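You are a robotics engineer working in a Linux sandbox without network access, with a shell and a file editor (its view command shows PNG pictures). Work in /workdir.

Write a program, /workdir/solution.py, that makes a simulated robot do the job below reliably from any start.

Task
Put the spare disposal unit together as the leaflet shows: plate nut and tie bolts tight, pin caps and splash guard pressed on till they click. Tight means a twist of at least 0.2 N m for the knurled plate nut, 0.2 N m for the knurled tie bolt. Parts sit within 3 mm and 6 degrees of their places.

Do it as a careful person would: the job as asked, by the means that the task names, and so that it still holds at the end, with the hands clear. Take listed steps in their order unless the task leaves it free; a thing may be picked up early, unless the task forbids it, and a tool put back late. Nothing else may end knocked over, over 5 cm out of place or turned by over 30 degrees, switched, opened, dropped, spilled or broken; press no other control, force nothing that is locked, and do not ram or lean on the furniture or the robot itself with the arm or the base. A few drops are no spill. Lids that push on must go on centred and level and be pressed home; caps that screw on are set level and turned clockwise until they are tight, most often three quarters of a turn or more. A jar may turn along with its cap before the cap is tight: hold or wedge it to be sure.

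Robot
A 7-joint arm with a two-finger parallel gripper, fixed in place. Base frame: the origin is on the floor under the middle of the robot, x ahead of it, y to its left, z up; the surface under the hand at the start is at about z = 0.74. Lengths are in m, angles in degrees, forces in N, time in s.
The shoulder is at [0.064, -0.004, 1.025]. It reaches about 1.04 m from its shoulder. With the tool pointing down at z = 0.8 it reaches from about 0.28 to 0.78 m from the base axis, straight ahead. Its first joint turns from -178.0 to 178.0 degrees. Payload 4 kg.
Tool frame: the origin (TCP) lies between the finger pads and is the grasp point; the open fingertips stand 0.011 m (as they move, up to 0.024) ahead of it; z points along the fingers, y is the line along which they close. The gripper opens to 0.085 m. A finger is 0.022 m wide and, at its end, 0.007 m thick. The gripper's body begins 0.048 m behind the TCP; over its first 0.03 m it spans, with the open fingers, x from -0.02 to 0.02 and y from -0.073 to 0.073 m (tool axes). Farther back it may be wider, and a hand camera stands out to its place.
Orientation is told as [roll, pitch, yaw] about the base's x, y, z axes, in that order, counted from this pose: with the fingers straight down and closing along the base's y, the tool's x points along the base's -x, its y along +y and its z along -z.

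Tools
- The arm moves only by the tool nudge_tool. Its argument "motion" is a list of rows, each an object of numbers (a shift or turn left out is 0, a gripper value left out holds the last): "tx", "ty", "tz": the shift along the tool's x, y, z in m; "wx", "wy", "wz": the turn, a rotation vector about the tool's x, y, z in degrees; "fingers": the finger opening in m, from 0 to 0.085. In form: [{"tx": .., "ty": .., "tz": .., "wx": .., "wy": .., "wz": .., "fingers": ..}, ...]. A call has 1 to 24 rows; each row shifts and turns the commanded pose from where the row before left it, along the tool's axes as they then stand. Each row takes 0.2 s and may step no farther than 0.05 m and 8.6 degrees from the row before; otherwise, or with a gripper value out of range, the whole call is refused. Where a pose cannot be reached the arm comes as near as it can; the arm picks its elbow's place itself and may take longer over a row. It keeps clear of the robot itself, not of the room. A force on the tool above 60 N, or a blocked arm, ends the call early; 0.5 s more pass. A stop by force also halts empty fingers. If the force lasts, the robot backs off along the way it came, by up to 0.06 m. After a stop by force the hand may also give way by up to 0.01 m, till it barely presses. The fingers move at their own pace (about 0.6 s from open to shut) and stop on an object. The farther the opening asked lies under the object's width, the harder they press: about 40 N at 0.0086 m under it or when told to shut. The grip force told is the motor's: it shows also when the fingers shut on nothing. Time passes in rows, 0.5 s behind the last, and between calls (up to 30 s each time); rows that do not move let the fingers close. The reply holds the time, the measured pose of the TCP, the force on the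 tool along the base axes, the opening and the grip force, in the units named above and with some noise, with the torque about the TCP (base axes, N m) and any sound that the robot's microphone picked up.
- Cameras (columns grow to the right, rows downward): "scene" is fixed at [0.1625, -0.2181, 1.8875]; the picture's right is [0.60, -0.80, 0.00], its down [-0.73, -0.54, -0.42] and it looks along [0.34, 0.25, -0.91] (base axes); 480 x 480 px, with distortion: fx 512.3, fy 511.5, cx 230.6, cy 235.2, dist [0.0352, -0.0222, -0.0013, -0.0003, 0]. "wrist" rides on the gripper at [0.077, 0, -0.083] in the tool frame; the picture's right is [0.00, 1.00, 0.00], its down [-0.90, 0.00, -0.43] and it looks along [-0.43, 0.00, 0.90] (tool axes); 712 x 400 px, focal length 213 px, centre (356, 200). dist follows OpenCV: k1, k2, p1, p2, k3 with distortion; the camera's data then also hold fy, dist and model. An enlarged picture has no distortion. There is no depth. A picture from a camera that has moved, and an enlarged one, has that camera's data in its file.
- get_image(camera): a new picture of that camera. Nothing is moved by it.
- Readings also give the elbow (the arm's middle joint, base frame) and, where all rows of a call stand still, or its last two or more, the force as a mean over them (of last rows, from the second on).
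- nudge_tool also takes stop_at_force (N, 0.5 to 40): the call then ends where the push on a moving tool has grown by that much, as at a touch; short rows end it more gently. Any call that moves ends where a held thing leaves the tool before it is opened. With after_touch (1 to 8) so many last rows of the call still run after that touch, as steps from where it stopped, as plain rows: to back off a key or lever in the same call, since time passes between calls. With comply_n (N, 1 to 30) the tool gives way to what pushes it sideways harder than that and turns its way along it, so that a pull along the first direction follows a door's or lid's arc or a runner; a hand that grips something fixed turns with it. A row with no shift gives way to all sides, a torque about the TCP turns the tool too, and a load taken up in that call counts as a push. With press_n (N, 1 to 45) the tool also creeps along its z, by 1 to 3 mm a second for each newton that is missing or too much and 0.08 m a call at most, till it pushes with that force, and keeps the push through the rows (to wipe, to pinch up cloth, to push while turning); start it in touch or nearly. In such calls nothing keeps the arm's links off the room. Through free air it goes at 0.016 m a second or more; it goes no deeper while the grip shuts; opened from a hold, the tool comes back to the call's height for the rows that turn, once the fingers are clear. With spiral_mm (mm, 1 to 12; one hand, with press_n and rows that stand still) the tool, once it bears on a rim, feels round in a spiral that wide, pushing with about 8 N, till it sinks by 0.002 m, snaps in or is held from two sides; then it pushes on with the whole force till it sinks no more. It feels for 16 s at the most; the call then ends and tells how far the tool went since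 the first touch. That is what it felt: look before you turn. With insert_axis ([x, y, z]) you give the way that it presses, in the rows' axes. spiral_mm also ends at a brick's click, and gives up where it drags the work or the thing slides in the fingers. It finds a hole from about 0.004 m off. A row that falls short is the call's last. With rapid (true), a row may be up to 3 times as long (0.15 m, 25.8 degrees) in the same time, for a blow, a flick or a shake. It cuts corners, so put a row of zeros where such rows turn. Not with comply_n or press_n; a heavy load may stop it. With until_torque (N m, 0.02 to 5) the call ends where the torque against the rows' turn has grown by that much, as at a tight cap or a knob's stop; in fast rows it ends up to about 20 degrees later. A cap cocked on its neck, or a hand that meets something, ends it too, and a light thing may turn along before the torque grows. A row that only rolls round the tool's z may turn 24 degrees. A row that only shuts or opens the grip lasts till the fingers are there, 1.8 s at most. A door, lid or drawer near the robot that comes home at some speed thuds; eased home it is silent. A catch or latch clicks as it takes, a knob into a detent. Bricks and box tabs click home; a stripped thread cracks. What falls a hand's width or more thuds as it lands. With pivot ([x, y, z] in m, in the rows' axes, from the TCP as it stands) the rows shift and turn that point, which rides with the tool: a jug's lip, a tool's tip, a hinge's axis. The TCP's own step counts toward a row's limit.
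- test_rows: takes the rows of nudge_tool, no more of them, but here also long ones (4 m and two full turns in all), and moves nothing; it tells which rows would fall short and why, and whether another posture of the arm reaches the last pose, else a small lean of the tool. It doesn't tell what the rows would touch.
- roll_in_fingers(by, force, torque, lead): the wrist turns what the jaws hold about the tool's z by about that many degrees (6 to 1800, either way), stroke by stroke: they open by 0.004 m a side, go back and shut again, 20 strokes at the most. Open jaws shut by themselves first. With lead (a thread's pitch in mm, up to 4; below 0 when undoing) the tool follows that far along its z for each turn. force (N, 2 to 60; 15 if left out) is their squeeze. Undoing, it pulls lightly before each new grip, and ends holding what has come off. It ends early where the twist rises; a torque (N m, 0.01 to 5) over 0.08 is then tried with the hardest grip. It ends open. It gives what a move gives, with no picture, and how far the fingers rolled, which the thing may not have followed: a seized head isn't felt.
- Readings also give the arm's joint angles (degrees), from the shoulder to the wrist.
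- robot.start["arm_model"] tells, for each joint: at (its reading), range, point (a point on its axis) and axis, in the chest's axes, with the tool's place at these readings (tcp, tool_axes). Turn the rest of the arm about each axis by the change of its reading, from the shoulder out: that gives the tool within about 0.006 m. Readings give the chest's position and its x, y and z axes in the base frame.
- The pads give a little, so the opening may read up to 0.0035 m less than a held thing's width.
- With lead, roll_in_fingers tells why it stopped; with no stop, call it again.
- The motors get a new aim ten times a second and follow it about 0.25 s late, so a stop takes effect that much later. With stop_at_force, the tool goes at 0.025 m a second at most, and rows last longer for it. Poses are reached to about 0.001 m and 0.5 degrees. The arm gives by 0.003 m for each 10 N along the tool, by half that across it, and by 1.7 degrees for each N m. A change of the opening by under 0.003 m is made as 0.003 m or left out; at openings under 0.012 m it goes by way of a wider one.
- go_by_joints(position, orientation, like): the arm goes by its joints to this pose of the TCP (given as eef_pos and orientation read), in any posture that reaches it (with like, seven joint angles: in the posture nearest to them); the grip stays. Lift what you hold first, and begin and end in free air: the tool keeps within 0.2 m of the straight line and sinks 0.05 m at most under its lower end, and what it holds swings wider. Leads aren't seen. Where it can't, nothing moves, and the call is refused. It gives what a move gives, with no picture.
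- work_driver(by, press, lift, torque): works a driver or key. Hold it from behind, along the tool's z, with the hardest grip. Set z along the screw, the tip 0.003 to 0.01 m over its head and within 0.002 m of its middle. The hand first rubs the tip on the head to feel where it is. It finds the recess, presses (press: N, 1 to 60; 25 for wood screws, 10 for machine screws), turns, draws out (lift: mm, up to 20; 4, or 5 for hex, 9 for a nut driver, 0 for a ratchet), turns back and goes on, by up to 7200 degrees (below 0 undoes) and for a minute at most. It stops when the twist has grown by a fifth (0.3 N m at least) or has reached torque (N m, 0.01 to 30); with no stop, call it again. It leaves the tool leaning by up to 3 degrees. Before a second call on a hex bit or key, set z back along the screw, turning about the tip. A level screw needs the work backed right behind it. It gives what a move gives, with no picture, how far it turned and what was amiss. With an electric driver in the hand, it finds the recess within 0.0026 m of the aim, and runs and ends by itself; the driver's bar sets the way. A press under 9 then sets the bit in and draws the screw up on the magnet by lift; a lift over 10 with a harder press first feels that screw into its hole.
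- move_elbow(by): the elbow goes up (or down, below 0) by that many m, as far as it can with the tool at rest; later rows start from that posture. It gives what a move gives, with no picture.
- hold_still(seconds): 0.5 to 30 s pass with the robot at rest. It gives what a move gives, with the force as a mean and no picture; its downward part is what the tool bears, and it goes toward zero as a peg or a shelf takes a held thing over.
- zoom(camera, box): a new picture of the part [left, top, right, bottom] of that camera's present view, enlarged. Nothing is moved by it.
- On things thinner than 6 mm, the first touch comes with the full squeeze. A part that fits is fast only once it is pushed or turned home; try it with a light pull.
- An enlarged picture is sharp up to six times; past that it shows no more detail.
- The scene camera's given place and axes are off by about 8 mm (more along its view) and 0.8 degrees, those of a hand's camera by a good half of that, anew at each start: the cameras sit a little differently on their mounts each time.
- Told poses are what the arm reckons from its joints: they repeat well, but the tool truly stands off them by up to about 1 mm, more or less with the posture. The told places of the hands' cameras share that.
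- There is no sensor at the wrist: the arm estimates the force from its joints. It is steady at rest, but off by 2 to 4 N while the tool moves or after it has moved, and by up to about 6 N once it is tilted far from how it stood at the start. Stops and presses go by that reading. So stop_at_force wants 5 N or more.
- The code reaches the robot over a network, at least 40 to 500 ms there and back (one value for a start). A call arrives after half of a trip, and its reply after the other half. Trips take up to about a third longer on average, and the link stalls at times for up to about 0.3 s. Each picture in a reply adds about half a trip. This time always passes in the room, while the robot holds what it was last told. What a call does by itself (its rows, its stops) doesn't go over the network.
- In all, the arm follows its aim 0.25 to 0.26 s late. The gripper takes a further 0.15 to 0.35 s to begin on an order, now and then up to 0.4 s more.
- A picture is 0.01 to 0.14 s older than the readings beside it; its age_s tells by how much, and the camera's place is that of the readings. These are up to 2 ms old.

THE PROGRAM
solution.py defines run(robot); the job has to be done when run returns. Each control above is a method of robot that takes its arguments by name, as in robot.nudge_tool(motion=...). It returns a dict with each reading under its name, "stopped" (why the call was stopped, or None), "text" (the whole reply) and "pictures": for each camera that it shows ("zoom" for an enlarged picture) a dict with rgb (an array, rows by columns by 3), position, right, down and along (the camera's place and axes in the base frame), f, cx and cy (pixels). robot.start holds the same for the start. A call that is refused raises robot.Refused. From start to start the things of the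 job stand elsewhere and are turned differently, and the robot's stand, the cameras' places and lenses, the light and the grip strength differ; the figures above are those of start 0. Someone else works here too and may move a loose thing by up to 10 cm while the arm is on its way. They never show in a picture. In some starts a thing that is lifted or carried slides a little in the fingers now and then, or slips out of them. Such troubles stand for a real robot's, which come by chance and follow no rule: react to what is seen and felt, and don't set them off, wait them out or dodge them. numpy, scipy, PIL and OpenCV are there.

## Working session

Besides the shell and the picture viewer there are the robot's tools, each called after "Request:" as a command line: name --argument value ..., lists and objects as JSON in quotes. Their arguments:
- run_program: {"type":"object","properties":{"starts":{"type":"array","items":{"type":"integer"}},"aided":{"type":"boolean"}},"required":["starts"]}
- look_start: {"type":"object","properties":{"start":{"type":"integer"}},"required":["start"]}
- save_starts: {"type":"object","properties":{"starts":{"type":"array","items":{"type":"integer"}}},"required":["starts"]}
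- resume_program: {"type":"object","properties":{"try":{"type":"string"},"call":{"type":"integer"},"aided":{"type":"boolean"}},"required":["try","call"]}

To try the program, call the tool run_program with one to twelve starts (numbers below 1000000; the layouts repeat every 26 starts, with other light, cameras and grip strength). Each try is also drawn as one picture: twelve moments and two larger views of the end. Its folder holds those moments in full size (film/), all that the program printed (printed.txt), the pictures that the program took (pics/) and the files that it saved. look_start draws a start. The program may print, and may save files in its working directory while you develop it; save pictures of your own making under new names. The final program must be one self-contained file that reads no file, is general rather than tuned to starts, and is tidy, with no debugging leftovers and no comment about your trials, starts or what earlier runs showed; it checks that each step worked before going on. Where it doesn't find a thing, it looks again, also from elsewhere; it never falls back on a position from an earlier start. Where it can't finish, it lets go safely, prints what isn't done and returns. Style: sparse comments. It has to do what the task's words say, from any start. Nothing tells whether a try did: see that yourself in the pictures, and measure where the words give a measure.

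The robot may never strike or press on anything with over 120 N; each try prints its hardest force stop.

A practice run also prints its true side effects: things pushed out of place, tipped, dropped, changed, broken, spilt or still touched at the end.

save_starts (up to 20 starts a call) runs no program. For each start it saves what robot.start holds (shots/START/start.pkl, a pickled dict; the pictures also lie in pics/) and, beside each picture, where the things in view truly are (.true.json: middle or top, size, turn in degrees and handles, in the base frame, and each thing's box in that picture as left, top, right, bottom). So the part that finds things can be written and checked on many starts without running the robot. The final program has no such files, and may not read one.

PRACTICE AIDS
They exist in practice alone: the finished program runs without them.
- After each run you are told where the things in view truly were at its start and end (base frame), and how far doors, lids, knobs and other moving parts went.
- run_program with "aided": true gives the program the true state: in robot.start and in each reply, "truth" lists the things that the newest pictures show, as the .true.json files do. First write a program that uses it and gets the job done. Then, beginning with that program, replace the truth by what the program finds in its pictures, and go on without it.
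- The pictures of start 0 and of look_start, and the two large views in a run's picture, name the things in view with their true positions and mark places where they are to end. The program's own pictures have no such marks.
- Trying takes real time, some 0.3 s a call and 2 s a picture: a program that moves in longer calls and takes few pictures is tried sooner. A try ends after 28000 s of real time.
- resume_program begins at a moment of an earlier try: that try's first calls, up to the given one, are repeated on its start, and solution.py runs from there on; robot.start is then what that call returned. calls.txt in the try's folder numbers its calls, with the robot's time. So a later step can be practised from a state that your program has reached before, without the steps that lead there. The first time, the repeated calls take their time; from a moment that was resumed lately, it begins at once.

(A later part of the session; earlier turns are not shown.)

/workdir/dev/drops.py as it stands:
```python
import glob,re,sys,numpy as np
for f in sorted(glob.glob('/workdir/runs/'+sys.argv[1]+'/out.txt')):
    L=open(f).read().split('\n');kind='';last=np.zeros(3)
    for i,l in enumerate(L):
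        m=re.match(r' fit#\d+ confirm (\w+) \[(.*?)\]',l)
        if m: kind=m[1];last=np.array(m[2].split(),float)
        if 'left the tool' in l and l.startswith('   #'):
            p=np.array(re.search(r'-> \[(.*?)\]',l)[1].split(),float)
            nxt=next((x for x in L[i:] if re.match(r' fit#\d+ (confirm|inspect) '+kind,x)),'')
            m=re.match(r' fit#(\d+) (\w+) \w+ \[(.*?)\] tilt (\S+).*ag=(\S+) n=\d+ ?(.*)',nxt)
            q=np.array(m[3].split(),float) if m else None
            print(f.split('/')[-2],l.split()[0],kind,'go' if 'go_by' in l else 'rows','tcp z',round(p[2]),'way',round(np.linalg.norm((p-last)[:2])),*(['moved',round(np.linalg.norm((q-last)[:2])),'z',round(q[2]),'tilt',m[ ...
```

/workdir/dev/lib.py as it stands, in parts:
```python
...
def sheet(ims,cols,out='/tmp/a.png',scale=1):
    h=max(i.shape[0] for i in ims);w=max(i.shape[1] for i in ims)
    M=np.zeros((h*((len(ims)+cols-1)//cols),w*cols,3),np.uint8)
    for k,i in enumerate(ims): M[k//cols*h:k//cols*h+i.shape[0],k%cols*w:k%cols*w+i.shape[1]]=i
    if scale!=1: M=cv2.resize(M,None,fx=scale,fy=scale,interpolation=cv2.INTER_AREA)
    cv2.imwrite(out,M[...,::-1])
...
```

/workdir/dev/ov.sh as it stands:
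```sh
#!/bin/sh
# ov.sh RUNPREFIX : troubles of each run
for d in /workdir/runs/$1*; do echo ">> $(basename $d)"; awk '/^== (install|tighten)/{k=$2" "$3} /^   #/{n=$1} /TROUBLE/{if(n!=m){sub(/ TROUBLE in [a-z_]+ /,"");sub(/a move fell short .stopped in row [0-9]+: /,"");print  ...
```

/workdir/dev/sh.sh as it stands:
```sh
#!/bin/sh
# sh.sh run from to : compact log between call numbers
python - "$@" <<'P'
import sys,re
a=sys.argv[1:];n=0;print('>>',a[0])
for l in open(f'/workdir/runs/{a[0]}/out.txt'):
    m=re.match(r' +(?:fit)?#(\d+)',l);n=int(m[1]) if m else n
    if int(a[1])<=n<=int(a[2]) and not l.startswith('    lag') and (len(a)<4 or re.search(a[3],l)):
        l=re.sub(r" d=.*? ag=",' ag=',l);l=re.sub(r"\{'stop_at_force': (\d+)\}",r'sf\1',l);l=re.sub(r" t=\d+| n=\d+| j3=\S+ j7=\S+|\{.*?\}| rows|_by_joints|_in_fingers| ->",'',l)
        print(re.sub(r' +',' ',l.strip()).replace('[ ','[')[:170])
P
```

Request:
run_program --starts '[1,3,4,5,6,7,8,10,11,13,44,45]' --aided true

```text
start 1: the program ran to its end; ended at 1715 s after 606 calls; force stops 0; side effects: none; picture: runs/020_start1/film.png
truly, at the start (base frame, m): shaft seal middle [0.449, 0.476, 0.744], turned -37.0 degrees; turning plate middle [0.394, 0.194, 0.751], turned -95.0 degrees; swivel lug middle [0.542, 0.46, 0.745], turned 152.0 degrees; swivel lug middle [0.649, -0.037, 0.745], turned 61.0 degrees; slotted ring middle [0.446, 0.32, 0.757], turned -84.0 degrees; green gasket middle [0.596, 0.312, 0.755], turned -93.0 degrees; black hopper middle [0.726, -0.176, 0.783], turned 87.0 degrees; mounting ring middle [0.4, -0.436, 0.744], turned 5.0 degrees; knurled plate nut middle [0.46, 0.415, 0.75], turned 53.0 degrees; splash guard middle [0.624, -0.433, 0.748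], turned -151.0 degrees; red pin cap middle [0.519, 0.416, 0.745], turned -114.0 degrees; red pin cap middle [0.339, 0.273, 0.745], turned -29.0 degrees; knurled tie bolt middle [0.453, -0.298, 0.748], turned -79.0 degrees; knurled tie bolt middle [0.309, -0.278, 0.748], turned 2.0 degrees; knurled tie bolt middle [0.424, -0.489, 0.752], turned 13.0 degrees; bolt block middle [0.38, -0.2, 0.76], turned -90.0 degrees
truly, at the end (base frame, m): turning plate middle [0.526, 0.001, 0.844], turned -89.0 degrees; swivel lug middle [0.526, -0.031, 0.842], turned 90.0 degrees; slotted ring middle [0.524, 0.0, 0.842], turned -121.0 degrees; green gasket middle [0.524, 0.001, 0.848], turned -112.0 degrees; black hopper middle [0.533, 0.014, 0.894], turned 150.0 degrees; mounting ring middle [0.525, 0.001, 0.909], turned 65.0 degrees; knurled plate nut middle [0.525, 0.0, 0.859], turned -3.0 degrees; splash guard middle [0.525, 0.001, 0.934], turned -103.0 degrees; red pin cap middle [0.526, -0.03, 0.853], turned -158.0 degrees; knurled tie bolt middle [0.565, -0.069, 0.88], turned -135.0 degrees; knurled tie bolt middle [0.565, 0.07, 0.88], turned 69.0 degrees; knurled tie bolt middle [0.445, 0.001, 0.88], turned 86.0 degrees; disposal unit motor middle [0.512, -0.005, 0.802], turned -90.0 degrees; bolt block middle [0.38, -0.2, 0.76], turned -90.0 degrees
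The disposal unit is put together.

start 3: the program ran to its end; ended at 1278 s after 570 calls; force stops 0; side effects: none; picture: runs/020_start3/film.png
truly, at the start (base frame, m): shaft seal middle [0.577, 0.346, 0.744], turned -47.0 degrees; turning plate middle [0.47, -0.026, 0.751], turned -93.0 degrees; swivel lug middle [0.565, 0.158, 0.745], turned 39.0 degrees; swivel lug middle [0.468, 0.055, 0.745], turned -116.0 degrees; slotted ring middle [0.466, 0.431, 0.757], turned -84.0 degrees; green gasket middle [0.692, 0.334, 0.755], turned -78.0 degrees; black hopper middle [0.698, -0.222, 0.783], turned -94.0 degrees; mounting ring middle [0.589, -0.401, 0.744], turned -89.0 degrees; knurled plate nut middle [0.427, 0.186, 0.75], turned -135.0 degrees; splash guard middle [0.802, -0.39, 0.748], turned -97.0 degrees; red pin cap middle [0.662, 0.122, 0.745], turned 44.0 degrees; red pin cap middle [0.548, 0.269, 0.745], turned 19.0 degrees; knurled tie bolt middle [0.465, -0.386, 0.748], turned -66.0 degrees; knurled tie bolt middle [0.578, -0.142, 0.748], turned -117.0 degrees; knurled tie bolt middle [0.555, -0.2, 0.748], turned 162.0 degrees; bolt block middle [0.51, -0.21, 0.76], turned -107.0 degrees
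truly, at the end (base frame, m): turning plate middle [0.625, 0.001, 0.844], turned -91.0 degrees; slotted ring middle [0.625, 0.0, 0.842], turned -135.0 degrees; green gasket middle [0.625, 0.0, 0.848], turned -141.0 degrees; black hopper middle [0.611, 0.0, 0.894], turned -90.0 degrees; mounting ring middle [0.589, -0.401, 0.744], turned -89.0 degrees; knurled plate nut middle [0.625, 0.0, 0.859], turned -177.0 degrees; splash guard middle [0.802, -0.39, 0.748], turned -97.0 degrees; red pin cap middle [0.625, -0.03, 0.853], turned -8.0 degrees; knurled tie bolt middle [0.665, -0.069, 0.886], turned 106.0 degrees; knurled tie bolt middle [0.665, 0.07, 0.886], turned -100.0 degrees; knurled tie bolt middle [0.512, -0.209, 0.79], turned 140.0 degrees; ring rest middle [0.691, 0.334, 0.746], turned -79.0 degrees
Stopped, as it was not found. Not done: install the tie bolt, tighten the tie bolt, install the mounting ring, install the splash guard.

start 4: the program ran to its end; ended at 1594 s after 469 calls; force stops 0; side effects: none; picture: runs/020_start4/film.png
truly, at the start (base frame, m): shaft seal middle [0.525, 0.582, 0.744], turned -114.0 degrees; turning plate middle [0.607, 0.311, 0.751], turned -95.0 degrees; swivel lug middle [0.453, 0.326, 0.745], turned -45.0 degrees; swivel lug middle [0.465, 0.105, 0.745], turned 85.0 degrees; slotted ring middle [0.558, 0.468, 0.757], turned -84.0 degrees; green gasket middle [0.708, 0.456, 0.755], turned -83.0 degrees; black hopper middle [0.701, -0.042, 0.783], turned -5.0 degrees; mounting ring middle [0.481, -0.317, 0.744], turned -45.0 degrees; knurled plate nut middle [0.743, 0.194, 0.75], turned 61.0 degrees; splash guard middle [0.679, -0.251, 0.748], turned -120.0 degrees; red pin cap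 middle [0.622, 0.566, 0.745], turned 154.0 degrees; red pin cap middle [0.428, 0.411, 0.745], turned 42.0 degrees; knurled tie bolt middle [0.426, -0.114, 0.748], turned 162.0 degrees; knurled tie bolt middle [0.565, -0.166, 0.748], turned -28.0 degrees; knurled tie bolt middle [0.569, -0.041, 0.748], turned 11.0 degrees; bolt block middle [0.48, -0.05, 0.76], turned -90.0 degrees
truly, at the end (base frame, m): turning plate middle [0.626, 0.15, 0.844], turned -89.0 degrees; slotted ring middle [0.626, 0.151, 0.842], turned -104.0 degrees; green gasket middle [0.625, 0.151, 0.848], turned -113.0 degrees; black hopper middle [0.634, 0.138, 0.894], turned 30.0 degrees; mounting ring middle [0.626, 0.151, 0.909], turned 30.0 degrees; knurled plate nut middle [0.625, 0.151, 0.859], turned 52.0 degrees; splash guard middle [0.626, 0.151, 0.934], turned -102.0 degrees; knurled tie bolt middle [0.545, 0.15, 0.88], turned -119.0 degrees; knurled tie bolt middle [0.665, 0.22, 0.88], turned 62.0 degrees; knurled tie bolt middle [0.666, 0.082, 0.88], turned 16.0 degrees; disposal unit motor middle [0.612, 0.146, 0.802], turned -90.0 degrees; bolt block middle [0.48, -0.05, 0.76], turned -90.0 degrees; leaflet middle [0.892, 0.42, 0.873], turned -90.0 degrees
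The disposal unit is put together.

start 5: the program ran to its end; ended at 1775 s after 491 calls; force stops 0; side effects: none; picture: runs/020_start5/film.png
truly, at the start (base frame, m): shaft seal middle [0.627, -0.398, 0.744], turned 68.0 degrees; turning plate middle [0.708, -0.002, 0.751], turned -29.0 degrees; swivel lug middle [0.5, -0.212, 0.745], turned 144.0 degrees; swivel lug middle [0.794, -0.076, 0.745], turned 73.0 degrees; slotted ring middle [0.566, -0.097, 0.757], turned -21.0 degrees; green gasket middle [0.765, -0.195, 0.755], turned -133.0 degrees; black hopper middle [0.451, -0.582, 0.783], turned 135.0 degrees; mounting ring middle [0.088, -0.578, 0.744], turned -147.0 degrees; knurled plate nut middle [0.636, -0.26, 0.75], turned -65.0 degrees; splash guard middle [0.171, -0.707, 0.748], turned -84.0 degrees; red pin cap middle [0.37, -0.277, 0.745], turned -57.0 degrees; red pin cap middle [0.589, -0.214, 0.745], turned -53.0 degrees; knurled tie bolt middle [0.225, -0.371, 0.748], turned -38.0 degrees; knurled tie bolt middle [0.412, -0.75, 0.748], turned 71.0 degrees; knurled tie bolt middle [0.24, -0.627, 0.748], turned -149.0 degrees; disposal unit motor middle [0.499, -0.365, 0.802], turned -135.0 degrees
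truly, at the end (base frame, m): turning plate middle [0.513, -0.372, 0.844], turned -134.0 degrees; swivel lug middle [0.534, -0.349, 0.842], turned 45.0 degrees; slotted ring middle [0.513, -0.37, 0.842], turned -45.0 degrees; green gasket middle [0.513, -0.37, 0.848], turned -128.0 degrees; black hopper middle [0.528, -0.368, 0.894], turned 105.0 degrees; mounting ring middle [0.514, -0.371, 0.909], turned -101.0 degrees; knurled plate nut middle [0.513, -0.371, 0.859], turned -91.0 degrees; splash guard middle [0.513, -0.372, 0.934], turned -64.0 degrees; red pin cap middle [0.534, -0.35, 0.853], turned -68.0 degrees; knurled tie bolt middle [0.492, -0.449, 0.88], turned -5.0 degrees; knurled tie bolt middle [0.59, -0.351, 0.88], turned 47.0 degrees; knurled tie bolt middle [0.456, -0.315, 0.88], turned 79.0 degrees; disposal unit motor middle [0.5, -0.365, 0.802], turned -135.0 degrees; bolt block middle [0.269, -0.41, 0.76], turned -135.0 degrees; ring rest middle [0.765, -0.194, 0.746], turned -133.0 degrees; leaflet middle [0.892, -0.369, 0.873], turned -135.0 degrees
The disposal unit is put together.

start 6: the program ran to its end; ended at 1284 s after 659 calls; force stops 0; side effects: none; picture: runs/020_start6/film.png
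truly, at the start (base frame, m): shaft seal middle [0.484, 0.254, 0.744], turned -137.0 degrees; turning plate middle [0.445, 0.375, 0.751], turned 95.0 degrees; swivel lug middle [0.425, 0.527, 0.745], turned -48.0 degrees; swivel lug middle [0.364, 0.44, 0.745], turned -86.0 degrees; slotted ring middle [0.517, 0.517, 0.757], turned -167.0 degrees; green gasket middle [0.627, 0.334, 0.755], turned -68.0 degrees; black hopper middle [0.603, -0.151, 0.783], turned -97.0 degrees; mounting ring middle [0.448, -0.353, 0.744], turned -2.0 degrees; knurled plate nut middle [0.685, 0.218, 0.75], turned 33.0 degrees; splash guard middle [0.719, -0.328, 0.748], turned -90.0 degrees; red pin cap middle [0.631, 0.51, 0.745], turned -147.0 degrees; red pin cap middle [0.536, 0.209, 0.745], turned 117.0 degrees; knurled tie bolt middle [0.429, -0.232, 0.748], turned -61.0 degrees; knurled tie bolt middle [0.388, -0.095, 0.748], turned -170.0 degrees; knurled tie bolt middle [0.431, 0.063, 0.748], turned 33.0 degrees; bolt block middle [0.425, -0.094, 0.76], turned -83.0 degrees
truly, at the end (base frame, m): slotted ring middle [0.576, 0.1, 0.842], turned 150.0 degrees; green gasket middle [0.574, 0.101, 0.848], turned -66.0 degrees; black hopper middle [0.56, 0.101, 0.894], turned -90.0 degrees; mounting ring middle [0.448, -0.353, 0.744], turned -2.0 degrees; splash guard middle [0.719, -0.328, 0.748], turned -90.0 degrees; knurled tie bolt middle [0.615, 0.17, 0.886], turned 58.0 degrees; knurled tie bolt middle [0.388, -0.095, 0.748], turned -170.0 degrees; knurled tie bolt middle [0.615, 0.031, 0.886], turned 40.0 degrees; bolt block middle [0.424, -0.095, 0.76], turned -83.0 degrees; disposal unit motor middle [0.562, 0.095, 0.802], turned -90.0 degrees
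Stopped, as it lies where the hand cannot take it. Not done: install the tie bolt, tighten the tie bolt, install the mounting ring, install the splash guard.

start 7: the program ran to its end; ended at 1575 s after 467 calls; force stops 0; side effects: none; picture: runs/020_start7/film.png
truly, at the start (base frame, m): shaft seal middle [0.43, 0.124, 0.744], turned 80.0 degrees; turning plate middle [0.51, 0.209, 0.751], turned -92.0 degrees; swivel lug middle [0.377, 0.043, 0.745], turned -95.0 degrees; swivel lug middle [0.429, 0.073, 0.745], turned -174.0 degrees; slotted ring middle [0.5, 0.412, 0.757], turned -9.0 degrees; green gasket middle [0.65, 0.287, 0.755], turned -94.0 degrees; black hopper middle [0.764, -0.16, 0.783], turned 103.0 degrees; mounting ring middle [0.496, -0.41, 0.744], turned 6.0 degrees; knurled plate nut middle [0.415, 0.177, 0.75], turned 134.0 degrees; splash guard middle [0.716, -0.398, 0.748], turned -65.0 degrees; red pin cap middle [0.409, 0.439, 0.745], turned -60.0 degrees; red pin cap middle [0.418, 0.255, 0.745], turned -35.0 degrees; knurled tie bolt middle [0.379, -0.35, 0.748], turned 67.0 degrees; knurled tie bolt middle [0.42, -0.04, 0.748], turned 127.0 degrees; knurled tie bolt middle [0.534, -0.297, 0.748], turned 166.0 degrees; bolt block middle [0.43, -0.2, 0.76], turned -90.0 degrees
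truly, at the end (base frame, m): turning plate middle [0.576, 0.001, 0.844], turned -89.0 degrees; swivel lug middle [0.575, 0.032, 0.842], turned -89.0 degrees; slotted ring middle [0.575, 0.001, 0.842], turned -59.0 degrees; green gasket middle [0.574, 0.002, 0.848], turned -131.0 degrees; black hopper middle [0.583, 0.014, 0.894], turned 150.0 degrees; mounting ring middle [0.576, 0.002, 0.909], turned 51.0 degrees; knurled plate nut middle [0.575, 0.001, 0.859], turned 94.0 degrees; splash guard middle [0.576, 0.001, 0.934], turned -16.0 degrees; red pin cap middle [0.575, 0.032, 0.853], turned -109.0 degrees; knurled tie bolt middle [0.495, 0.0, 0.88], turned -116.0 degrees; knurled tie bolt middle [0.616, -0.068, 0.88], turned 30.0 degrees; knurled tie bolt middle [0.614, 0.071, 0.88], turned 65.0 degrees; disposal unit motor middle [0.562, -0.004, 0.802], turned -89.0 degrees; bolt block middle [0.43, -0.2, 0.76], turned -90.0 degrees; ring rest middle [0.651, 0.288, 0.746], turned -94.0 degrees
The disposal unit is put together.

start 8: the program ran to its end; ended at 1161 s after 509 calls; force stops 0; side effects: none; picture: runs/020_start8/film.png
truly, at the start (base frame, m): shaft seal middle [0.43, 0.168, 0.744], turned 108.0 degrees; turning plate middle [0.503, 0.264, 0.751], turned -111.0 degrees; swivel lug middle [0.431, 0.014, 0.745], turned 97.0 degrees; swivel lug middle [0.561, 0.568, 0.745], turned -136.0 degrees; slotted ring middle [0.471, 0.417, 0.757], turned -139.0 degrees; green gasket middle [0.647, 0.355, 0.755], turned -97.0 degrees; black hopper middle [0.768, -0.009, 0.783], turned 96.0 degrees; mounting ring middle [0.52, -0.363, 0.744], turned -53.0 degrees; knurled plate nut middle [0.655, 0.231, 0.75], turned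 34.0 degrees; splash guard middle [0.777, -0.229, 0.748], turned -175.0 degrees; red pin cap middle [0.403, 0.295, 0.745], turned 70.0 degrees; red pin cap middle [0.421, 0.067, 0.745], turned 10.0 degrees; knurled tie bolt middle [0.598, -0.065, 0.748], turned -107.0 degrees; knurled tie bolt middle [0.642, -0.197, 0.748], turned -54.0 degrees; knurled tie bolt middle [0.476, -0.159, 0.748], turned 164.0 degrees; disposal unit motor middle [0.561, 0.095, 0.802], turned -90.0 degrees
truly, at the end (base frame, m): green gasket middle [0.576, 0.1, 0.848], turned -111.0 degrees; black hopper middle [0.582, 0.113, 0.894], turned 150.0 degrees; mounting ring middle [0.52, -0.363, 0.744], turned -53.0 degrees; splash guard middle [0.777, -0.229, 0.748], turned -175.0 degrees; knurled tie bolt middle [0.615, 0.031, 0.886], turned 178.0 degrees; knurled tie bolt middle [0.431, -0.098, 0.79], turned 84.0 degrees; bolt block middle [0.429, -0.099, 0.76], turned -90.0 degrees
Stopped, as it was not found. Not done: install the tie bolt, tighten the tie bolt, install the mounting ring, install the splash guard.

start 10: the program ran to its end; ended at 1590 s after 454 calls; force stops 0; side effects: none; picture: runs/020_start10/film.png
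truly, at the start (base frame, m): shaft seal middle [0.508, 0.351, 0.744], turned -59.0 degrees; turning plate middle [0.455, 0.252, 0.751], turned 102.0 degrees; swivel lug middle [0.432, 0.069, 0.745], turned -121.0 degrees; swivel lug middle [0.706, 0.128, 0.745], turned -53.0 degrees; slotted ring middle [0.508, 0.49, 0.757], turned -67.0 degrees; green gasket middle [0.663, 0.315, 0.755], turned -89.0 degrees; black hopper middle [0.786, -0.079, 0.783], turned 75.0 degrees; mounting ring middle [0.4, -0.369, 0.744], turned 110.0 degrees; knurled plate nut middle [0.486, 0.166, 0.75], turned -72.0 degrees; splash guard middle [0.604, -0.261, 0.748], turned 118.0 degrees; red pin cap middle [0.574, 0.162, 0.745], turned 146.0 degrees; red pin cap middle [0.71, 0.429, 0.745], turned 94.0 degrees; knurled tie bolt middle [0.366, -0.201, 0.748], turned 1.0 degrees; knurled tie bolt middle [0.387, -0.314, 0.752], turned -132.0 degrees; knurled tie bolt middle [0.579, -0.118, 0.748], turned -86.0 degrees; disposal unit motor middle [0.561, 0.045, 0.802], turned -90.0 degrees
truly, at the end (base frame, m): turning plate middle [0.575, 0.05, 0.844], turned 90.0 degrees; swivel lug middle [0.575, 0.081, 0.842], turned -90.0 degrees; slotted ring middle [0.575, 0.05, 0.842], turned -105.0 degrees; green gasket middle [0.575, 0.05, 0.848], turned -130.0 degrees; black hopper middle [0.583, 0.037, 0.894], turned 30.0 degrees; mounting ring middle [0.576, 0.05, 0.909], turned 170.0 degrees; knurled plate nut middle [0.575, 0.05, 0.859], turned -99.0 degrees; splash guard middle [0.575, 0.05, 0.934], turned 137.0 degrees; red pin cap middle [0.575, 0.081, 0.853], turned 93.0 degrees; knurled tie bolt middle [0.615, 0.119, 0.88], turned 17.0 degrees; knurled tie bolt middle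 [0.495, 0.05, 0.88], turned 35.0 degrees; knurled tie bolt middle [0.615, -0.019, 0.88], turned 23.0 degrees; disposal unit motor middle [0.561, 0.045, 0.802], turned -90.0 degrees; bolt block middle [0.43, -0.15, 0.76], turned -90.0 degrees; ring rest middle [0.665, 0.308, 0.746], turned -92.0 degrees; leaflet middle [0.842, 0.298, 0.873], turned -90.0 degrees
The disposal unit is put together.

start 11: the program ran to its end; ended at 1642 s after 482 calls; force stops 0; side effects: none; picture: runs/020_start11/film.png
truly, at the start (base frame, m): shaft seal middle [0.665, 0.241, 0.744], turned 139.0 degrees; turning plate middle [0.533, 0.289, 0.751], turned 90.0 degrees; swivel lug middle [0.494, -0.062, 0.745], turned -108.0 degrees; swivel lug middle [0.634, 0.296, 0.745], turned 66.0 degrees; slotted ring middle [0.458, 0.464, 0.757], turned -133.0 degrees; green gasket middle [0.643, 0.422, 0.755], turned -96.0 degrees; black hopper middle [0.796, -0.027, 0.783], turned -20.0 degrees; mounting ring middle [0.482, -0.33, 0.744], turned -78.0 degrees; knurled plate nut middle [0.672, 0.165, 0.75], turned 48.0 degrees; splash guard middle [0.718, -0.242, 0.748], turned -38.0 degrees; red pin cap middle [0.47, 0.207, 0.745], turned 168.0 degrees; red pin cap middle [0.433, 0.356, 0.745], turned 165.0 degrees; knurled tie bolt middle [0.399, 0.248, 0.748], turned 124.0 degrees; knurled tie bolt middle [0.385, -0.307, 0.748], turned 4.0 degrees; knurled tie bolt middle [0.414, -0.197, 0.748], turned -123.0 degrees; bolt block middle [0.43, -0.1, 0.76], turned -90.0 degrees
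truly, at the end (base frame, m): turning plate middle [0.575, 0.101, 0.844], turned 90.0 degrees; swivel lug middle [0.575, 0.131, 0.842], turned 90.0 degrees; slotted ring middle [0.574, 0.1, 0.842], turned -162.0 degrees; green gasket middle [0.575, 0.1, 0.848], turned -22.0 degrees; black hopper middle [0.583, 0.087, 0.894], turned 30.0 degrees; mounting ring middle [0.576, 0.1, 0.909], turned -33.0 degrees; knurled plate nut middle [0.575, 0.1, 0.859], turned 38.0 degrees; splash guard middle [0.575, 0.1, 0.934], turned -15.0 degrees; red pin cap middle [0.575, 0.131, 0.853], turned 142.0 degrees; knurled tie bolt middle [0.615, 0.17, 0.88], turned 38.0 degrees; knurled tie bolt middle [0.495, 0.1, 0.88], turned 17.0 degrees; knurled tie bolt middle [0.615, 0.031, 0.88], turned 47.0 degrees; disposal unit motor middle [0.561, 0.095, 0.802], turned -90.0 degrees; bolt block middle [0.43, -0.1, 0.76], turned -90.0 degrees; leaflet middle [0.846, 0.318, 0.873], turned -91.0 degrees
The disposal unit is put together.

start 13: the program ran to its end; ended at 1668 s after 477 calls; force stops 0; side effects: none; picture: runs/020_start13/film.png
truly, at the start (base frame, m): shaft seal middle [0.346, 0.298, 0.744], turned -126.0 degrees; turning plate middle [0.482, 0.303, 0.751], turned 81.0 degrees; swivel lug middle [0.546, 0.397, 0.745], turned -72.0 degrees; swivel lug middle [0.393, 0.351, 0.745], turned -91.0 degrees; slotted ring middle [0.407, 0.116, 0.757], turned -174.0 degrees; green gasket middle [0.653, 0.362, 0.755], turned -85.0 degrees; black hopper middle [0.74, -0.253, 0.783], turned 86.0 degrees; mounting ring middle [0.45, -0.379, 0.744], turned 70.0 degrees; knurled plate nut middle [0.515, 0.169, 0.75], turned -110.0 degrees; splash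 guard middle [0.637, -0.41, 0.748], turned 85.0 degrees; red pin cap middle [0.575, 0.216, 0.745], turned -45.0 degrees; red pin cap middle [0.419, 0.477, 0.745], turned -5.0 degrees; knurled tie bolt middle [0.516, -0.11, 0.748], turned 128.0 degrees; knurled tie bolt middle [0.7, 0.03, 0.748], turned 162.0 degrees; knurled tie bolt middle [0.376, -0.198, 0.748], turned -154.0 degrees; disposal unit motor middle [0.561, 0.045, 0.802], turned -90.0 degrees
truly, at the end (base frame, m): turning plate middle [0.575, 0.051, 0.844], turned 90.0 degrees; swivel lug middle [0.575, 0.082, 0.842], turned -90.0 degrees; slotted ring middle [0.575, 0.05, 0.842], turned 165.0 degrees; green gasket middle [0.574, 0.051, 0.848], turned -87.0 degrees; black hopper middle [0.583, 0.063, 0.894], turned 150.0 degrees; mounting ring middle [0.575, 0.049, 0.909], turned 115.0 degrees; knurled plate nut middle [0.575, 0.05, 0.859], turned -138.0 degrees; splash guard middle [0.576, 0.05, 0.934], turned 120.0 degrees; red pin cap middle [0.575, 0.082, 0.853], turned -37.0 degrees; knurled tie bolt middle [0.615, 0.12, 0.88], turned -13.0 degrees; knurled tie bolt middle [0.615, -0.019, 0.88], turned 82.0 degrees; knurled tie bolt middle [0.495, 0.05, 0.88], turned -167.0 degrees; disposal unit motor middle [0.561, 0.045, 0.802], turned -90.0 degrees; bolt block middle [0.43, -0.15, 0.76], turned -90.0 degrees; leaflet middle [0.846, 0.317, 0.873], turned -89.0 degrees
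The disposal unit is put together.

start 44: the program ran to its end; ended at 1751 s after 461 calls; force stops 0; side effects: none; picture: runs/020_start44/film.png
truly, at the start (base frame, m): shaft seal middle [0.023, 0.618, 0.744], turned 44.0 degrees; turning plate middle [0.21, 0.427, 0.751], turned 82.0 degrees; swivel lug middle [0.404, 0.621, 0.745], turned 50.0 degrees; swivel lug middle [0.144, 0.577, 0.745], turned 96.0 degrees; slotted ring middle [0.001, 0.753, 0.757], turned -151.0 degrees; green gasket middle [0.178, 0.807, 0.755], turned -36.0 degrees; black hopper middle [0.494, 0.398, 0.783], turned 139.0 degrees; mounting ring middle [0.597, 0.187, 0.744], turned -78.0 degrees; knurled plate nut middle [0.251, 0.62, 0.75], turned 136.0 degrees; splash guard middle [0.751, 0.327, 0.748], turned 177.0 degrees; red pin cap middle [0.191, 0.603, 0.745], turned 148.0 degrees; red pin cap middle [0.072, 0.61, 0.745], turned -143.0 degrees; knurled tie bolt middle [0.474, 0.147, 0.748], turned -127.0 degrees; knurled tie bolt middle [0.535, 0.197, 0.752], turned -101.0 degrees; knurled tie bolt middle [0.314, 0.314, 0.748], turned -152.0 degrees; bolt block middle [0.389, 0.317, 0.76], turned -42.0 degrees
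truly, at the end (base frame, m): turning plate middle [0.336, 0.548, 0.844], turned 135.0 degrees; swivel lug middle [0.314, 0.57, 0.842], turned 136.0 degrees; slotted ring middle [0.336, 0.549, 0.842], turned 180.0 degrees; green gasket middle [0.336, 0.549, 0.848], turned -51.0 degrees; black hopper middle [0.332, 0.563, 0.894], turned -165.0 degrees; mounting ring middle [0.337, 0.549, 0.909], turned -32.0 degrees; knurled plate nut middle [0.336, 0.548, 0.859], turned 103.0 degrees; splash guard middle [0.336, 0.549, 0.934], turned -146.0 degrees; red pin cap middle [0.314, 0.57, 0.853], turned 131.0 degrees; knurled tie bolt middle [0.279, 0.492, 0.88], turned -56.0 degrees; knurled tie bolt middle [0.315, 0.626, 0.88], turned -4.0 degrees; knurled tie bolt middle [0.413, 0.528, 0.88], turned 77.0 degrees; disposal unit motor middle [0.33, 0.535, 0.802], turned -45.0 degrees; bolt block middle [0.389, 0.317, 0.76], turned -42.0 degrees; leaflet middle [0.345, 0.918, 0.873], turned -47.0 degrees; ring rest middle [0.179, 0.808, 0.746], turned -36.0 degrees
The disposal unit is put together.

start 45: the program ran to its end; ended at 1708 s after 1110 calls; force stops 0; side effects: none; picture: runs/020_start45/film.png
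truly, at the start (base frame, m): shaft seal middle [0.273, 0.402, 0.744], turned -50.0 degrees; turning plate middle [0.316, 0.494, 0.751], turned -88.0 degrees; swivel lug middle [0.301, 0.66, 0.745], turned 86.0 degrees; swivel lug middle [0.518, 0.418, 0.745], turned 1.0 degrees; slotted ring middle [0.334, 0.796, 0.757], turned 113.0 degrees; green gasket middle [0.503, 0.63, 0.755], turned -93.0 degrees; black hopper middle [0.588, 0.114, 0.783], turned -10.0 degrees; mounting ring middle [0.346, -0.056, 0.744], turned 111.0 degrees; knurled plate nut middle [0.575, 0.283, 0.75], turned -109.0 degrees; splash guard middle [0.517, -0.07, 0.748], turned 170.0 degrees; red pin cap middle [0.234, 0.691, 0.745], turned -36.0 degrees; red pin cap middle [0.366, 0.643, 0.745], turned -102.0 degrees; knurled tie bolt middle [0.353, 0.144, 0.748], turned 150.0 degrees; knurled tie bolt middle [0.421, 0.464, 0.748], turned -100.0 degrees; knurled tie bolt middle [0.236, -0.019, 0.748], turned -17.0 degrees; disposal unit motor middle [0.411, 0.345, 0.802], turned -90.0 degrees
truly, at the end (base frame, m): turning plate middle [0.425, 0.35, 0.844], turned -90.0 degrees; swivel lug middle [0.425, 0.381, 0.842], turned 88.0 degrees; swivel lug middle [0.426, 0.319, 0.842], turned 90.0 degrees; slotted ring middle [0.334, 0.796, 0.757], turned 113.0 degrees; green gasket middle [0.503, 0.63, 0.755], turned -93.0 degrees; black hopper middle [0.588, 0.114, 0.783], turned -10.0 degrees; mounting ring middle [0.346, -0.056, 0.744], turned 111.0 degrees; knurled plate nut middle [0.425, 0.35, 0.859], turned -109.0 degrees; splash guard middle [0.517, -0.07, 0.748], turned 170.0 degrees; red pin cap middle [0.425, 0.381, 0.853], turned -67.0 degrees; red pin cap middle [0.426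, 0.319, 0.853], turned -128.0 degrees; knurled tie bolt middle [0.353, 0.144, 0.748], turned 150.0 degrees; knurled tie bolt middle [0.421, 0.464, 0.748], turned -100.0 degrees; knurled tie bolt middle [0.236, -0.019, 0.748], turned -17.0 degrees; disposal unit motor middle [0.411, 0.345, 0.802], turned -90.0 degrees; bolt block middle [0.28, 0.15, 0.76], turned -90.0 degrees
Stopped, as it was not found. Not done: install the slotted ring, install the gasket, install the hopper, install the tie bolt, tighten the tie bolt, install the mounting ring, install the splash guard.
```

```bash
cd /workdir/dev; cp -r ../src ../keep/src_020; ./ov.sh 020 16 | grep -v "press guard\|^END\|The disposal" | sed 's/; the commanded pose i//; s/install //' | awk '/^>>/{printf "\n%s ",$2;next}{printf "| %s ",$0}'; echo; python drops.py '020*' | grep -v "guard rows tcp z 9[67]" | cut -c1-130
```

```text
020_start1 | #159 lug : it is not where it was | #327 press cap 
020_start10 
020_start11 | #254 regrasp bolt 
020_start13 | #287 regrasp bolt | #297 bolt : it lies otherwise than it seemed | #300 regrasp bolt 
020_start3 | #210 ring : the held thing left the tool | #279 regrasp bolt | #309 bolt : the held thing left the tool | #311 regrasp bolt | #332 bolt : it had to be moved first | #368 regrasp bolt | #400 bolt : it is not where it was | #565 bolt : it was not found | Stopped, as it was not found. Not done: the tie bolt 
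020_start4 | #317 regrasp bolt 
020_start44 | #252 regrasp bolt 
020_start45 | #196 ring : it is not where it was | #1104 ring : it was not found | Stopped, as it was not found. Not done: the slotted  
020_start5 | #253 regrasp bolt 
020_start6 | #158 cap : the fingers did not close on it | #344 regrasp bolt | #412 bolt : it lies where the hand cannot take it | #450 regrasp bolt | #454 bolt : it lies where the hand cannot take it | #473 regrasp bolt | #477 bolt : it lies where the hand cannot take it | #495 regrasp bolt | #499 bolt : it lies where the hand cannot take it | #517 regrasp bolt | #521 bolt : it lies where the hand cannot take it | #534 regrasp bolt | #538 bolt : it lies where the hand cannot take it | #556 regrasp bolt | #560 bolt : it lies where the hand cannot take it | #585 regrasp bolt 
020_start7 | #258 regrasp bolt 
020_start8 | #115 lug : the held thing left the tool | #271 regrasp bolt | #360 bolt : the held thing left the tool | #365 regrasp bolt | #397 bolt : it is not where it was | #506 bolt : it was not found | Stopped, as it was not found. Not done: the tie bolt 
020_start3 #53 seal rows tcp z 882 way 348 moved 349 z 825 tilt 0.2 ag 0.86 err=[-0.5 -0.2  0.3]
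020_start3 #210 ring rows tcp z 946 way 306 moved 285 z 740 tilt 0.0 ag 0.82 err=[-0.3  0.6  0.6]
020_start3 #309 bolt rows tcp z 906 way 88 moved 395 z 743 tilt 82.6 ag 0.84 err=[ 0.5 -0.5  0.5]
020_start8 #115 lug rows tcp z 810 way 0 moved 568 z 740 tilt 0.0 ag 0.90 err=[-0.3  0.4  0.1]
020_start8 #360 bolt rows tcp z 932 way 86 moved 44 z 743 tilt 82.6 ag 0.75 err=[0.1 0.2 0.3]
```

```bash
cd /workdir/dev && ./sh.sh 020_start45 190 215 'plan|fit|sure|TROUB' | head -14; ./sh.sh 020_start8 385 398 'plan|fit|sure|TROUB|DEPTH' | uniq -w8;  ./sh.sh 020_start3 390 401 'plan|fit|sure|TROUB|DEPTH'| uniq -w8; ./sh.sh 020_start1 155 162 'plan|fit|sure|TROUB'; ./sh.sh 020_start13 287 306 'plan|fit|sure|TROUB'; ./sh.sh 020_start6 152 170 'plan|fit|sure|TROUB|sf|f=5.0';  cat > sheet.py <<'E'
from lib import *
ims=[];scale=float(os.environ.get('S',.7))
for a in sys.argv[1:]:
    if '_' in a: r=a;continue
    fs=sorted(glob.glob(f'/workdir/runs/{r}/f{int(a):03d}_*.jpg')) or glob.glob(f'/workdir/runs/{r}/pics/{int(a):03d}_*.png')
    ims.append(cv2.imread(fs[0])[...,::-1])
sheet(ims,3,scale=scale)
E
```

```text
>> 020_start45
plan ring [520.53 -71.91 740. ] tilt 0.0 yaw -5.2 pick lean 0 q=[-4. 39. 0. 107. 0. 34. 28.] place lean 0 q=[49. 34. 0. 94. 0. 52. 26.] 3.2s
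fit#197 confirm ring [526.65 -65.75 739.95] tilt 0.0 yaw -5.3 ag=0.19 err=[192.7 -861.8 0.7]
sure 0.19
TROUBLE in install it is not where it was
fit#204 confirm ring [371.96 -56.75 755.81] tilt 0.0 yaw 5.6 ag=0.34 err=[38. -852.7 16.6]
sure 0.34
fit#205 confirm ring [368.76 -58.07 748.85] tilt 0.0 yaw 5.8 ag=0.30 err=[34.8 -854.1 9.7]
sure 0.30
fit#206 confirm ring [369.86 -56.76 749.02] tilt 0.0 yaw 6.1 ag=0.28 err=[35.9 -852.8 9.8]
sure 0.28
fit#207 confirm ring [519.68 -67.39 739.92] tilt 0.0 yaw 6.9 ag=0.21 err=[185.7 -863.4 0.7]
sure 0.21
fit#211 confirm ring [380.69 -47.03 755.67] tilt 0.0 yaw 4.0 ag=0.32 err=[46.7 -843. 16.5]
>> 020_start8
fit#387 check_grasp bolt [430.11 -98.52 786.14] tilt 0.5 yaw 59.6 ag=0.89 err=[-0.2 -0.6 0.1]
fit#388 sight block [428.92 -99.48 739.76] tilt 0.0 yaw 89.4 ag=0.81
DEPTH bolt [0.76 1.21 -0.46]
fit#393 inspect bolt [429.87 -100.07 780.69] tilt 0.5 yaw 59.6 ag=0.38 err=[-1.5 -2. 34.7]
plan bolt [434.1 -95.39 746.94] tilt 5.3 yaw 59.7 pick lean 5 q=[-18. 24. 0. 119. -7. 33. 54.] place lean 0 q=[13. 25. 0. 95. 0. 60. 47.] 1.5s
fit#398 confirm bolt [439.27 -91.88 746.82] tilt 4.9 yaw 59.6 ag=0.38 err=[4.9 4.5 0.7]
sure 0.38
TROUBLE in install it is not where it was
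>> 020_start3
fit#391 check_grasp bolt [510.16 -209.55 785.33] tilt 1.0 yaw 42.6 ag=0.85 err=[0.5 -0.3 0.3]
fit#392 sight block [510.07 -210.15 739.78] tilt 0.0 yaw 72.6 ag=0.70
DEPTH bolt [0.7 0.08 -1.27]
fit#397 inspect bolt [510.86 -210.69 745.9 ] tilt 0.3 yaw 42.6 ag=0.66 err=[-0.9 -1.6 -0.1]
plan bolt [510.86 -210.69 745.9 ] tilt 0.3 yaw 42.6 pick lean 0 q=[-25. 38. 0. 92. 0. 50. -38.] place lean 0 q=[7. 46. 0. 56. 0. 78. -37.] 1.3s
fit#401 confirm bolt [513.77 -208.85 745.94] tilt 1.4 yaw 42.6 ag=0.36 err=[2.4 1.1 -0.1]
sure 0.36
TROUBLE in install it is not where it was
>> 020_start1
fit#160 confirm lug [300.07 -266.65 739.94] tilt 0.0 yaw 0.5 ag=0.36 err=[-225.9 -297.6 -97.1]
sure 0.17
TROUBLE in install it is not where it was
>> 020_start13
fit#288 inspect bolt [615.66 -19.04 841.88] tilt 0.2 yaw 74.1 ag=0.83 err=[0.5 0. -0.1]
fit#288 inspect bolt [618.64 -9.38 845.26] tilt 9.7 yaw 74.2 ag=0.61 err=[1.3 2.6 2.6]
plan bolt None 0.5s
fit#294 confirm block [429.77 -149.36 739.33] tilt 0.0 yaw 90.1 ag=0.94
sure 0.94
plan bolt [485.35 -141.47 742.57] tilt 82.6 yaw 42.3 pick lean 27 q=[-7. 60. 0. 67. 9. 78. -129.] place lean 60 q=[-56. 59. 0. 90. -42. 82. -23.] 0.3s
fit#298 confirm bolt [484.37 -140.36 742.64] tilt 82.6 yaw 44.0 ag=0.80 err=[-0.3 -0. 0.3]
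sure 0.80
TROUBLE in regrasp it lies otherwise than it seemed
TROUBLE in install it lies otherwise than it seemed
plan bolt None 0.2s
fit#305 confirm block [430.05 -149.28 739.29] tilt 0.0 yaw 90.2 ag=0.94
sure 0.94
plan bolt None 0.1s
plan bolt None 0.2s
plan bolt None 0.5s
plan bolt [484.37 -140.36 742.64] tilt 82.6 yaw 44.0 pick lean 7 q=[-14. 43. 0. 102. -12. 32. -112.] place lean 7 q=[-22. 47. 0. 92. -10. 37. -120.] 0.6s
>> 020_start6
fit#155 confirm cap [536.57 209.61 740.55] tilt 0.0 yaw 0.0 ag=0.88 err=[0.6 0.6 1. ]
sure 0.88
#158 1 f=5.0 [537.1 210. 767.8] F[0.4, -0.9, -0.4] w=4.8/0
TROUBLE in install the fingers did not close on it
plan cap [630.62 510.81 740. ] tilt 0.0 yaw 0.0 pick lean 8 q=[42. 77. 0. 21. -0. 74. 3.] place lean 8 q=[3. 36. 0. 89. -10. 53. 77.] 0.2s
fit#165 confirm cap [631. 510.42 739.95] tilt 0.0 yaw -0.0 ag=0.86 err=[0. 0.4 0.4]
sure 0.86
#168 1 f=5.0 [629.8 509.8 769.6] F[-1.2, 0.8, 2.0] w=13.6/31
```

```bash
cd /workdir/dev && grep stock ../runs/020_start45/out.txt ../runs/020_start1/out.txt | cut -d: -f2 | tr -s ' ' | cut -c1-420; ./sh.sh 020_start6 156 158; ./sh.sh 020_start6 176 200 'fit.*confirm'; grep "confirm ring \[3[23]" ../runs/020_start45/out.txt | head -3 | cut -c1-70; grep -A1 "search ring" ../runs/020_start45/out.txt | head -3 | cut -c1-100; grep go_by ../runs/020_start45/out.txt | tail -22 | sed -E 's/.*-> (\[[^]]*\]).*/\1/' | tr -d '\n' | tr -s ' '; ls ../runs/020_start45/pics | grep png | head -24 | tr '\n' ' '; python sheet.py 020_start8 393 398 020_start3 401 020_start45 197 020_start1 160 020_start6 155
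```

```text
 stock 15.1s motor[434 342 802] missing ['hopper', 'block', 'guard', 'gasket', 'ring', 'mount', 'plate', 'bolt', 'nut', 'seal', 'cap', 'lug']
 stock 2.1s gasket[505 630 755] rack[505 630 746] missing ['hopper', 'block', 'guard', 'ring', 'mount', 'plate', 'bolt', 'nut', 'seal', 'cap', 'lug']
 stock 297.8s leaflet[677 635 870] hopper[589 115 783] block[279 151 760] guard[517 -70 748] ring[521 -72 758] mount[347 -55 744] plate[317 494 751] bolt[421 464 748] bolt[354 145 748] bolt[238 -19 748] nut[576 282 750] seal[274 403 744] cap[236 691 746] cap[367 643 746] lug[303 661 745] lug[519 418 745] missing []
 stock 37.4s motor[539 -7 802] missing ['hopper', 'block', 'guard', 'gasket', 'ring', 'mount', 'plate', 'bolt', 'nut', 'seal', 'cap', 'lug']
 stock 9.0s gasket[598 313 755] rack[598 313 746] missing ['hopper', 'block', 'guard', 'ring', 'mount', 'plate', 'bolt', 'nut', 'seal', 'cap', 'lug']
 stock 266.2s leaflet[786 310 870] hopper[ 704 -187 783] block[ 382 -200 760] guard[ 627 -432 748] ring[447 322 758] mount[ 402 -436 744] plate[395 195 751] bolt[ 427 -488 748] bolt[ 456 -297 748] bolt[ 311 -278 748] nut[461 417 750] seal[449 478 744] cap[341 275 746] cap[520 417 746] lug[650 -36 745] missing ['lug']
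 stock 7.8s lug[ 306 -265 745] missing []
>> 020_start6
#156 2 [536.4 209.6 800.1] F[-0.2, 0.6, -0.3] w=24.3/0
#157 7 sf8 [537.1 209.9 767.6] F[0.5, -0.9, -0.3] w=24.3/0
#158 1 f=5.0 [537.1 210. 767.8] F[0.4, -0.9, -0.4] w=4.8/0
TROUBLE in install the fingers did not close on it
== recover (call 158, real 837)
>> 020_start6
fit#188 confirm cap [470.41 200.5 751.87] tilt 0.0 yaw -0.0 ag=0.58 err=[2.4 0.5 12.4]
fit#192 confirm cap [464.51 205.71 751.67] tilt 0.0 yaw -0.0 ag=0.53 err=[-3.5 5.7 12.2]
== search ring (call 199, real 909)
   #200 t=525 2 rows f=85.0  -> [500.3 -27.2 869.3] F[1.9, 1.7, 0.6] w=85.3/0 j3=0 j7=29   
--
[566.7 304.7 974.5][414.9 414.8 975.7][404.1 211.3 975.4][596.8 294.8 974.4][506. 448.6 974.6][344.4 404.9 975.9][336.5 215.6 975.2][486. 147.8 974.6][279.8 332.2 975.5][284.9 346.7 975.1][283.2 335.6 975. ][374.1 245.5 975. ][439.3 123.9 974.9][458.4 -14.3 975. ][ 429.7 -149.4 975.1][ 577.2 -106.6 974.5][637.3 7.2 975.3][600.5 204.7 975. ][497. 378.2 974.4][341.3 504.5 975.3][283.4 458.1 975.5][286.6 393.5 975.5]000_scene.png 000_wrist.png 003_zoom.png 007_zoom.png 010_zoom.png 014_zoom.png 017_zoom.png 021_zoom.png 024_zoom.png 029_zoom.png 033_zoom.png 037_zoom.png 041_zoom.png 046_zoom.png 056_zoom.png 058_zoom.png 059_zoom.png 067_zoom.png 071_zoom.png 081_zoom.png 083_zoom.png 084_zoom.png 090_zoom.png 095_zoom.png 
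```

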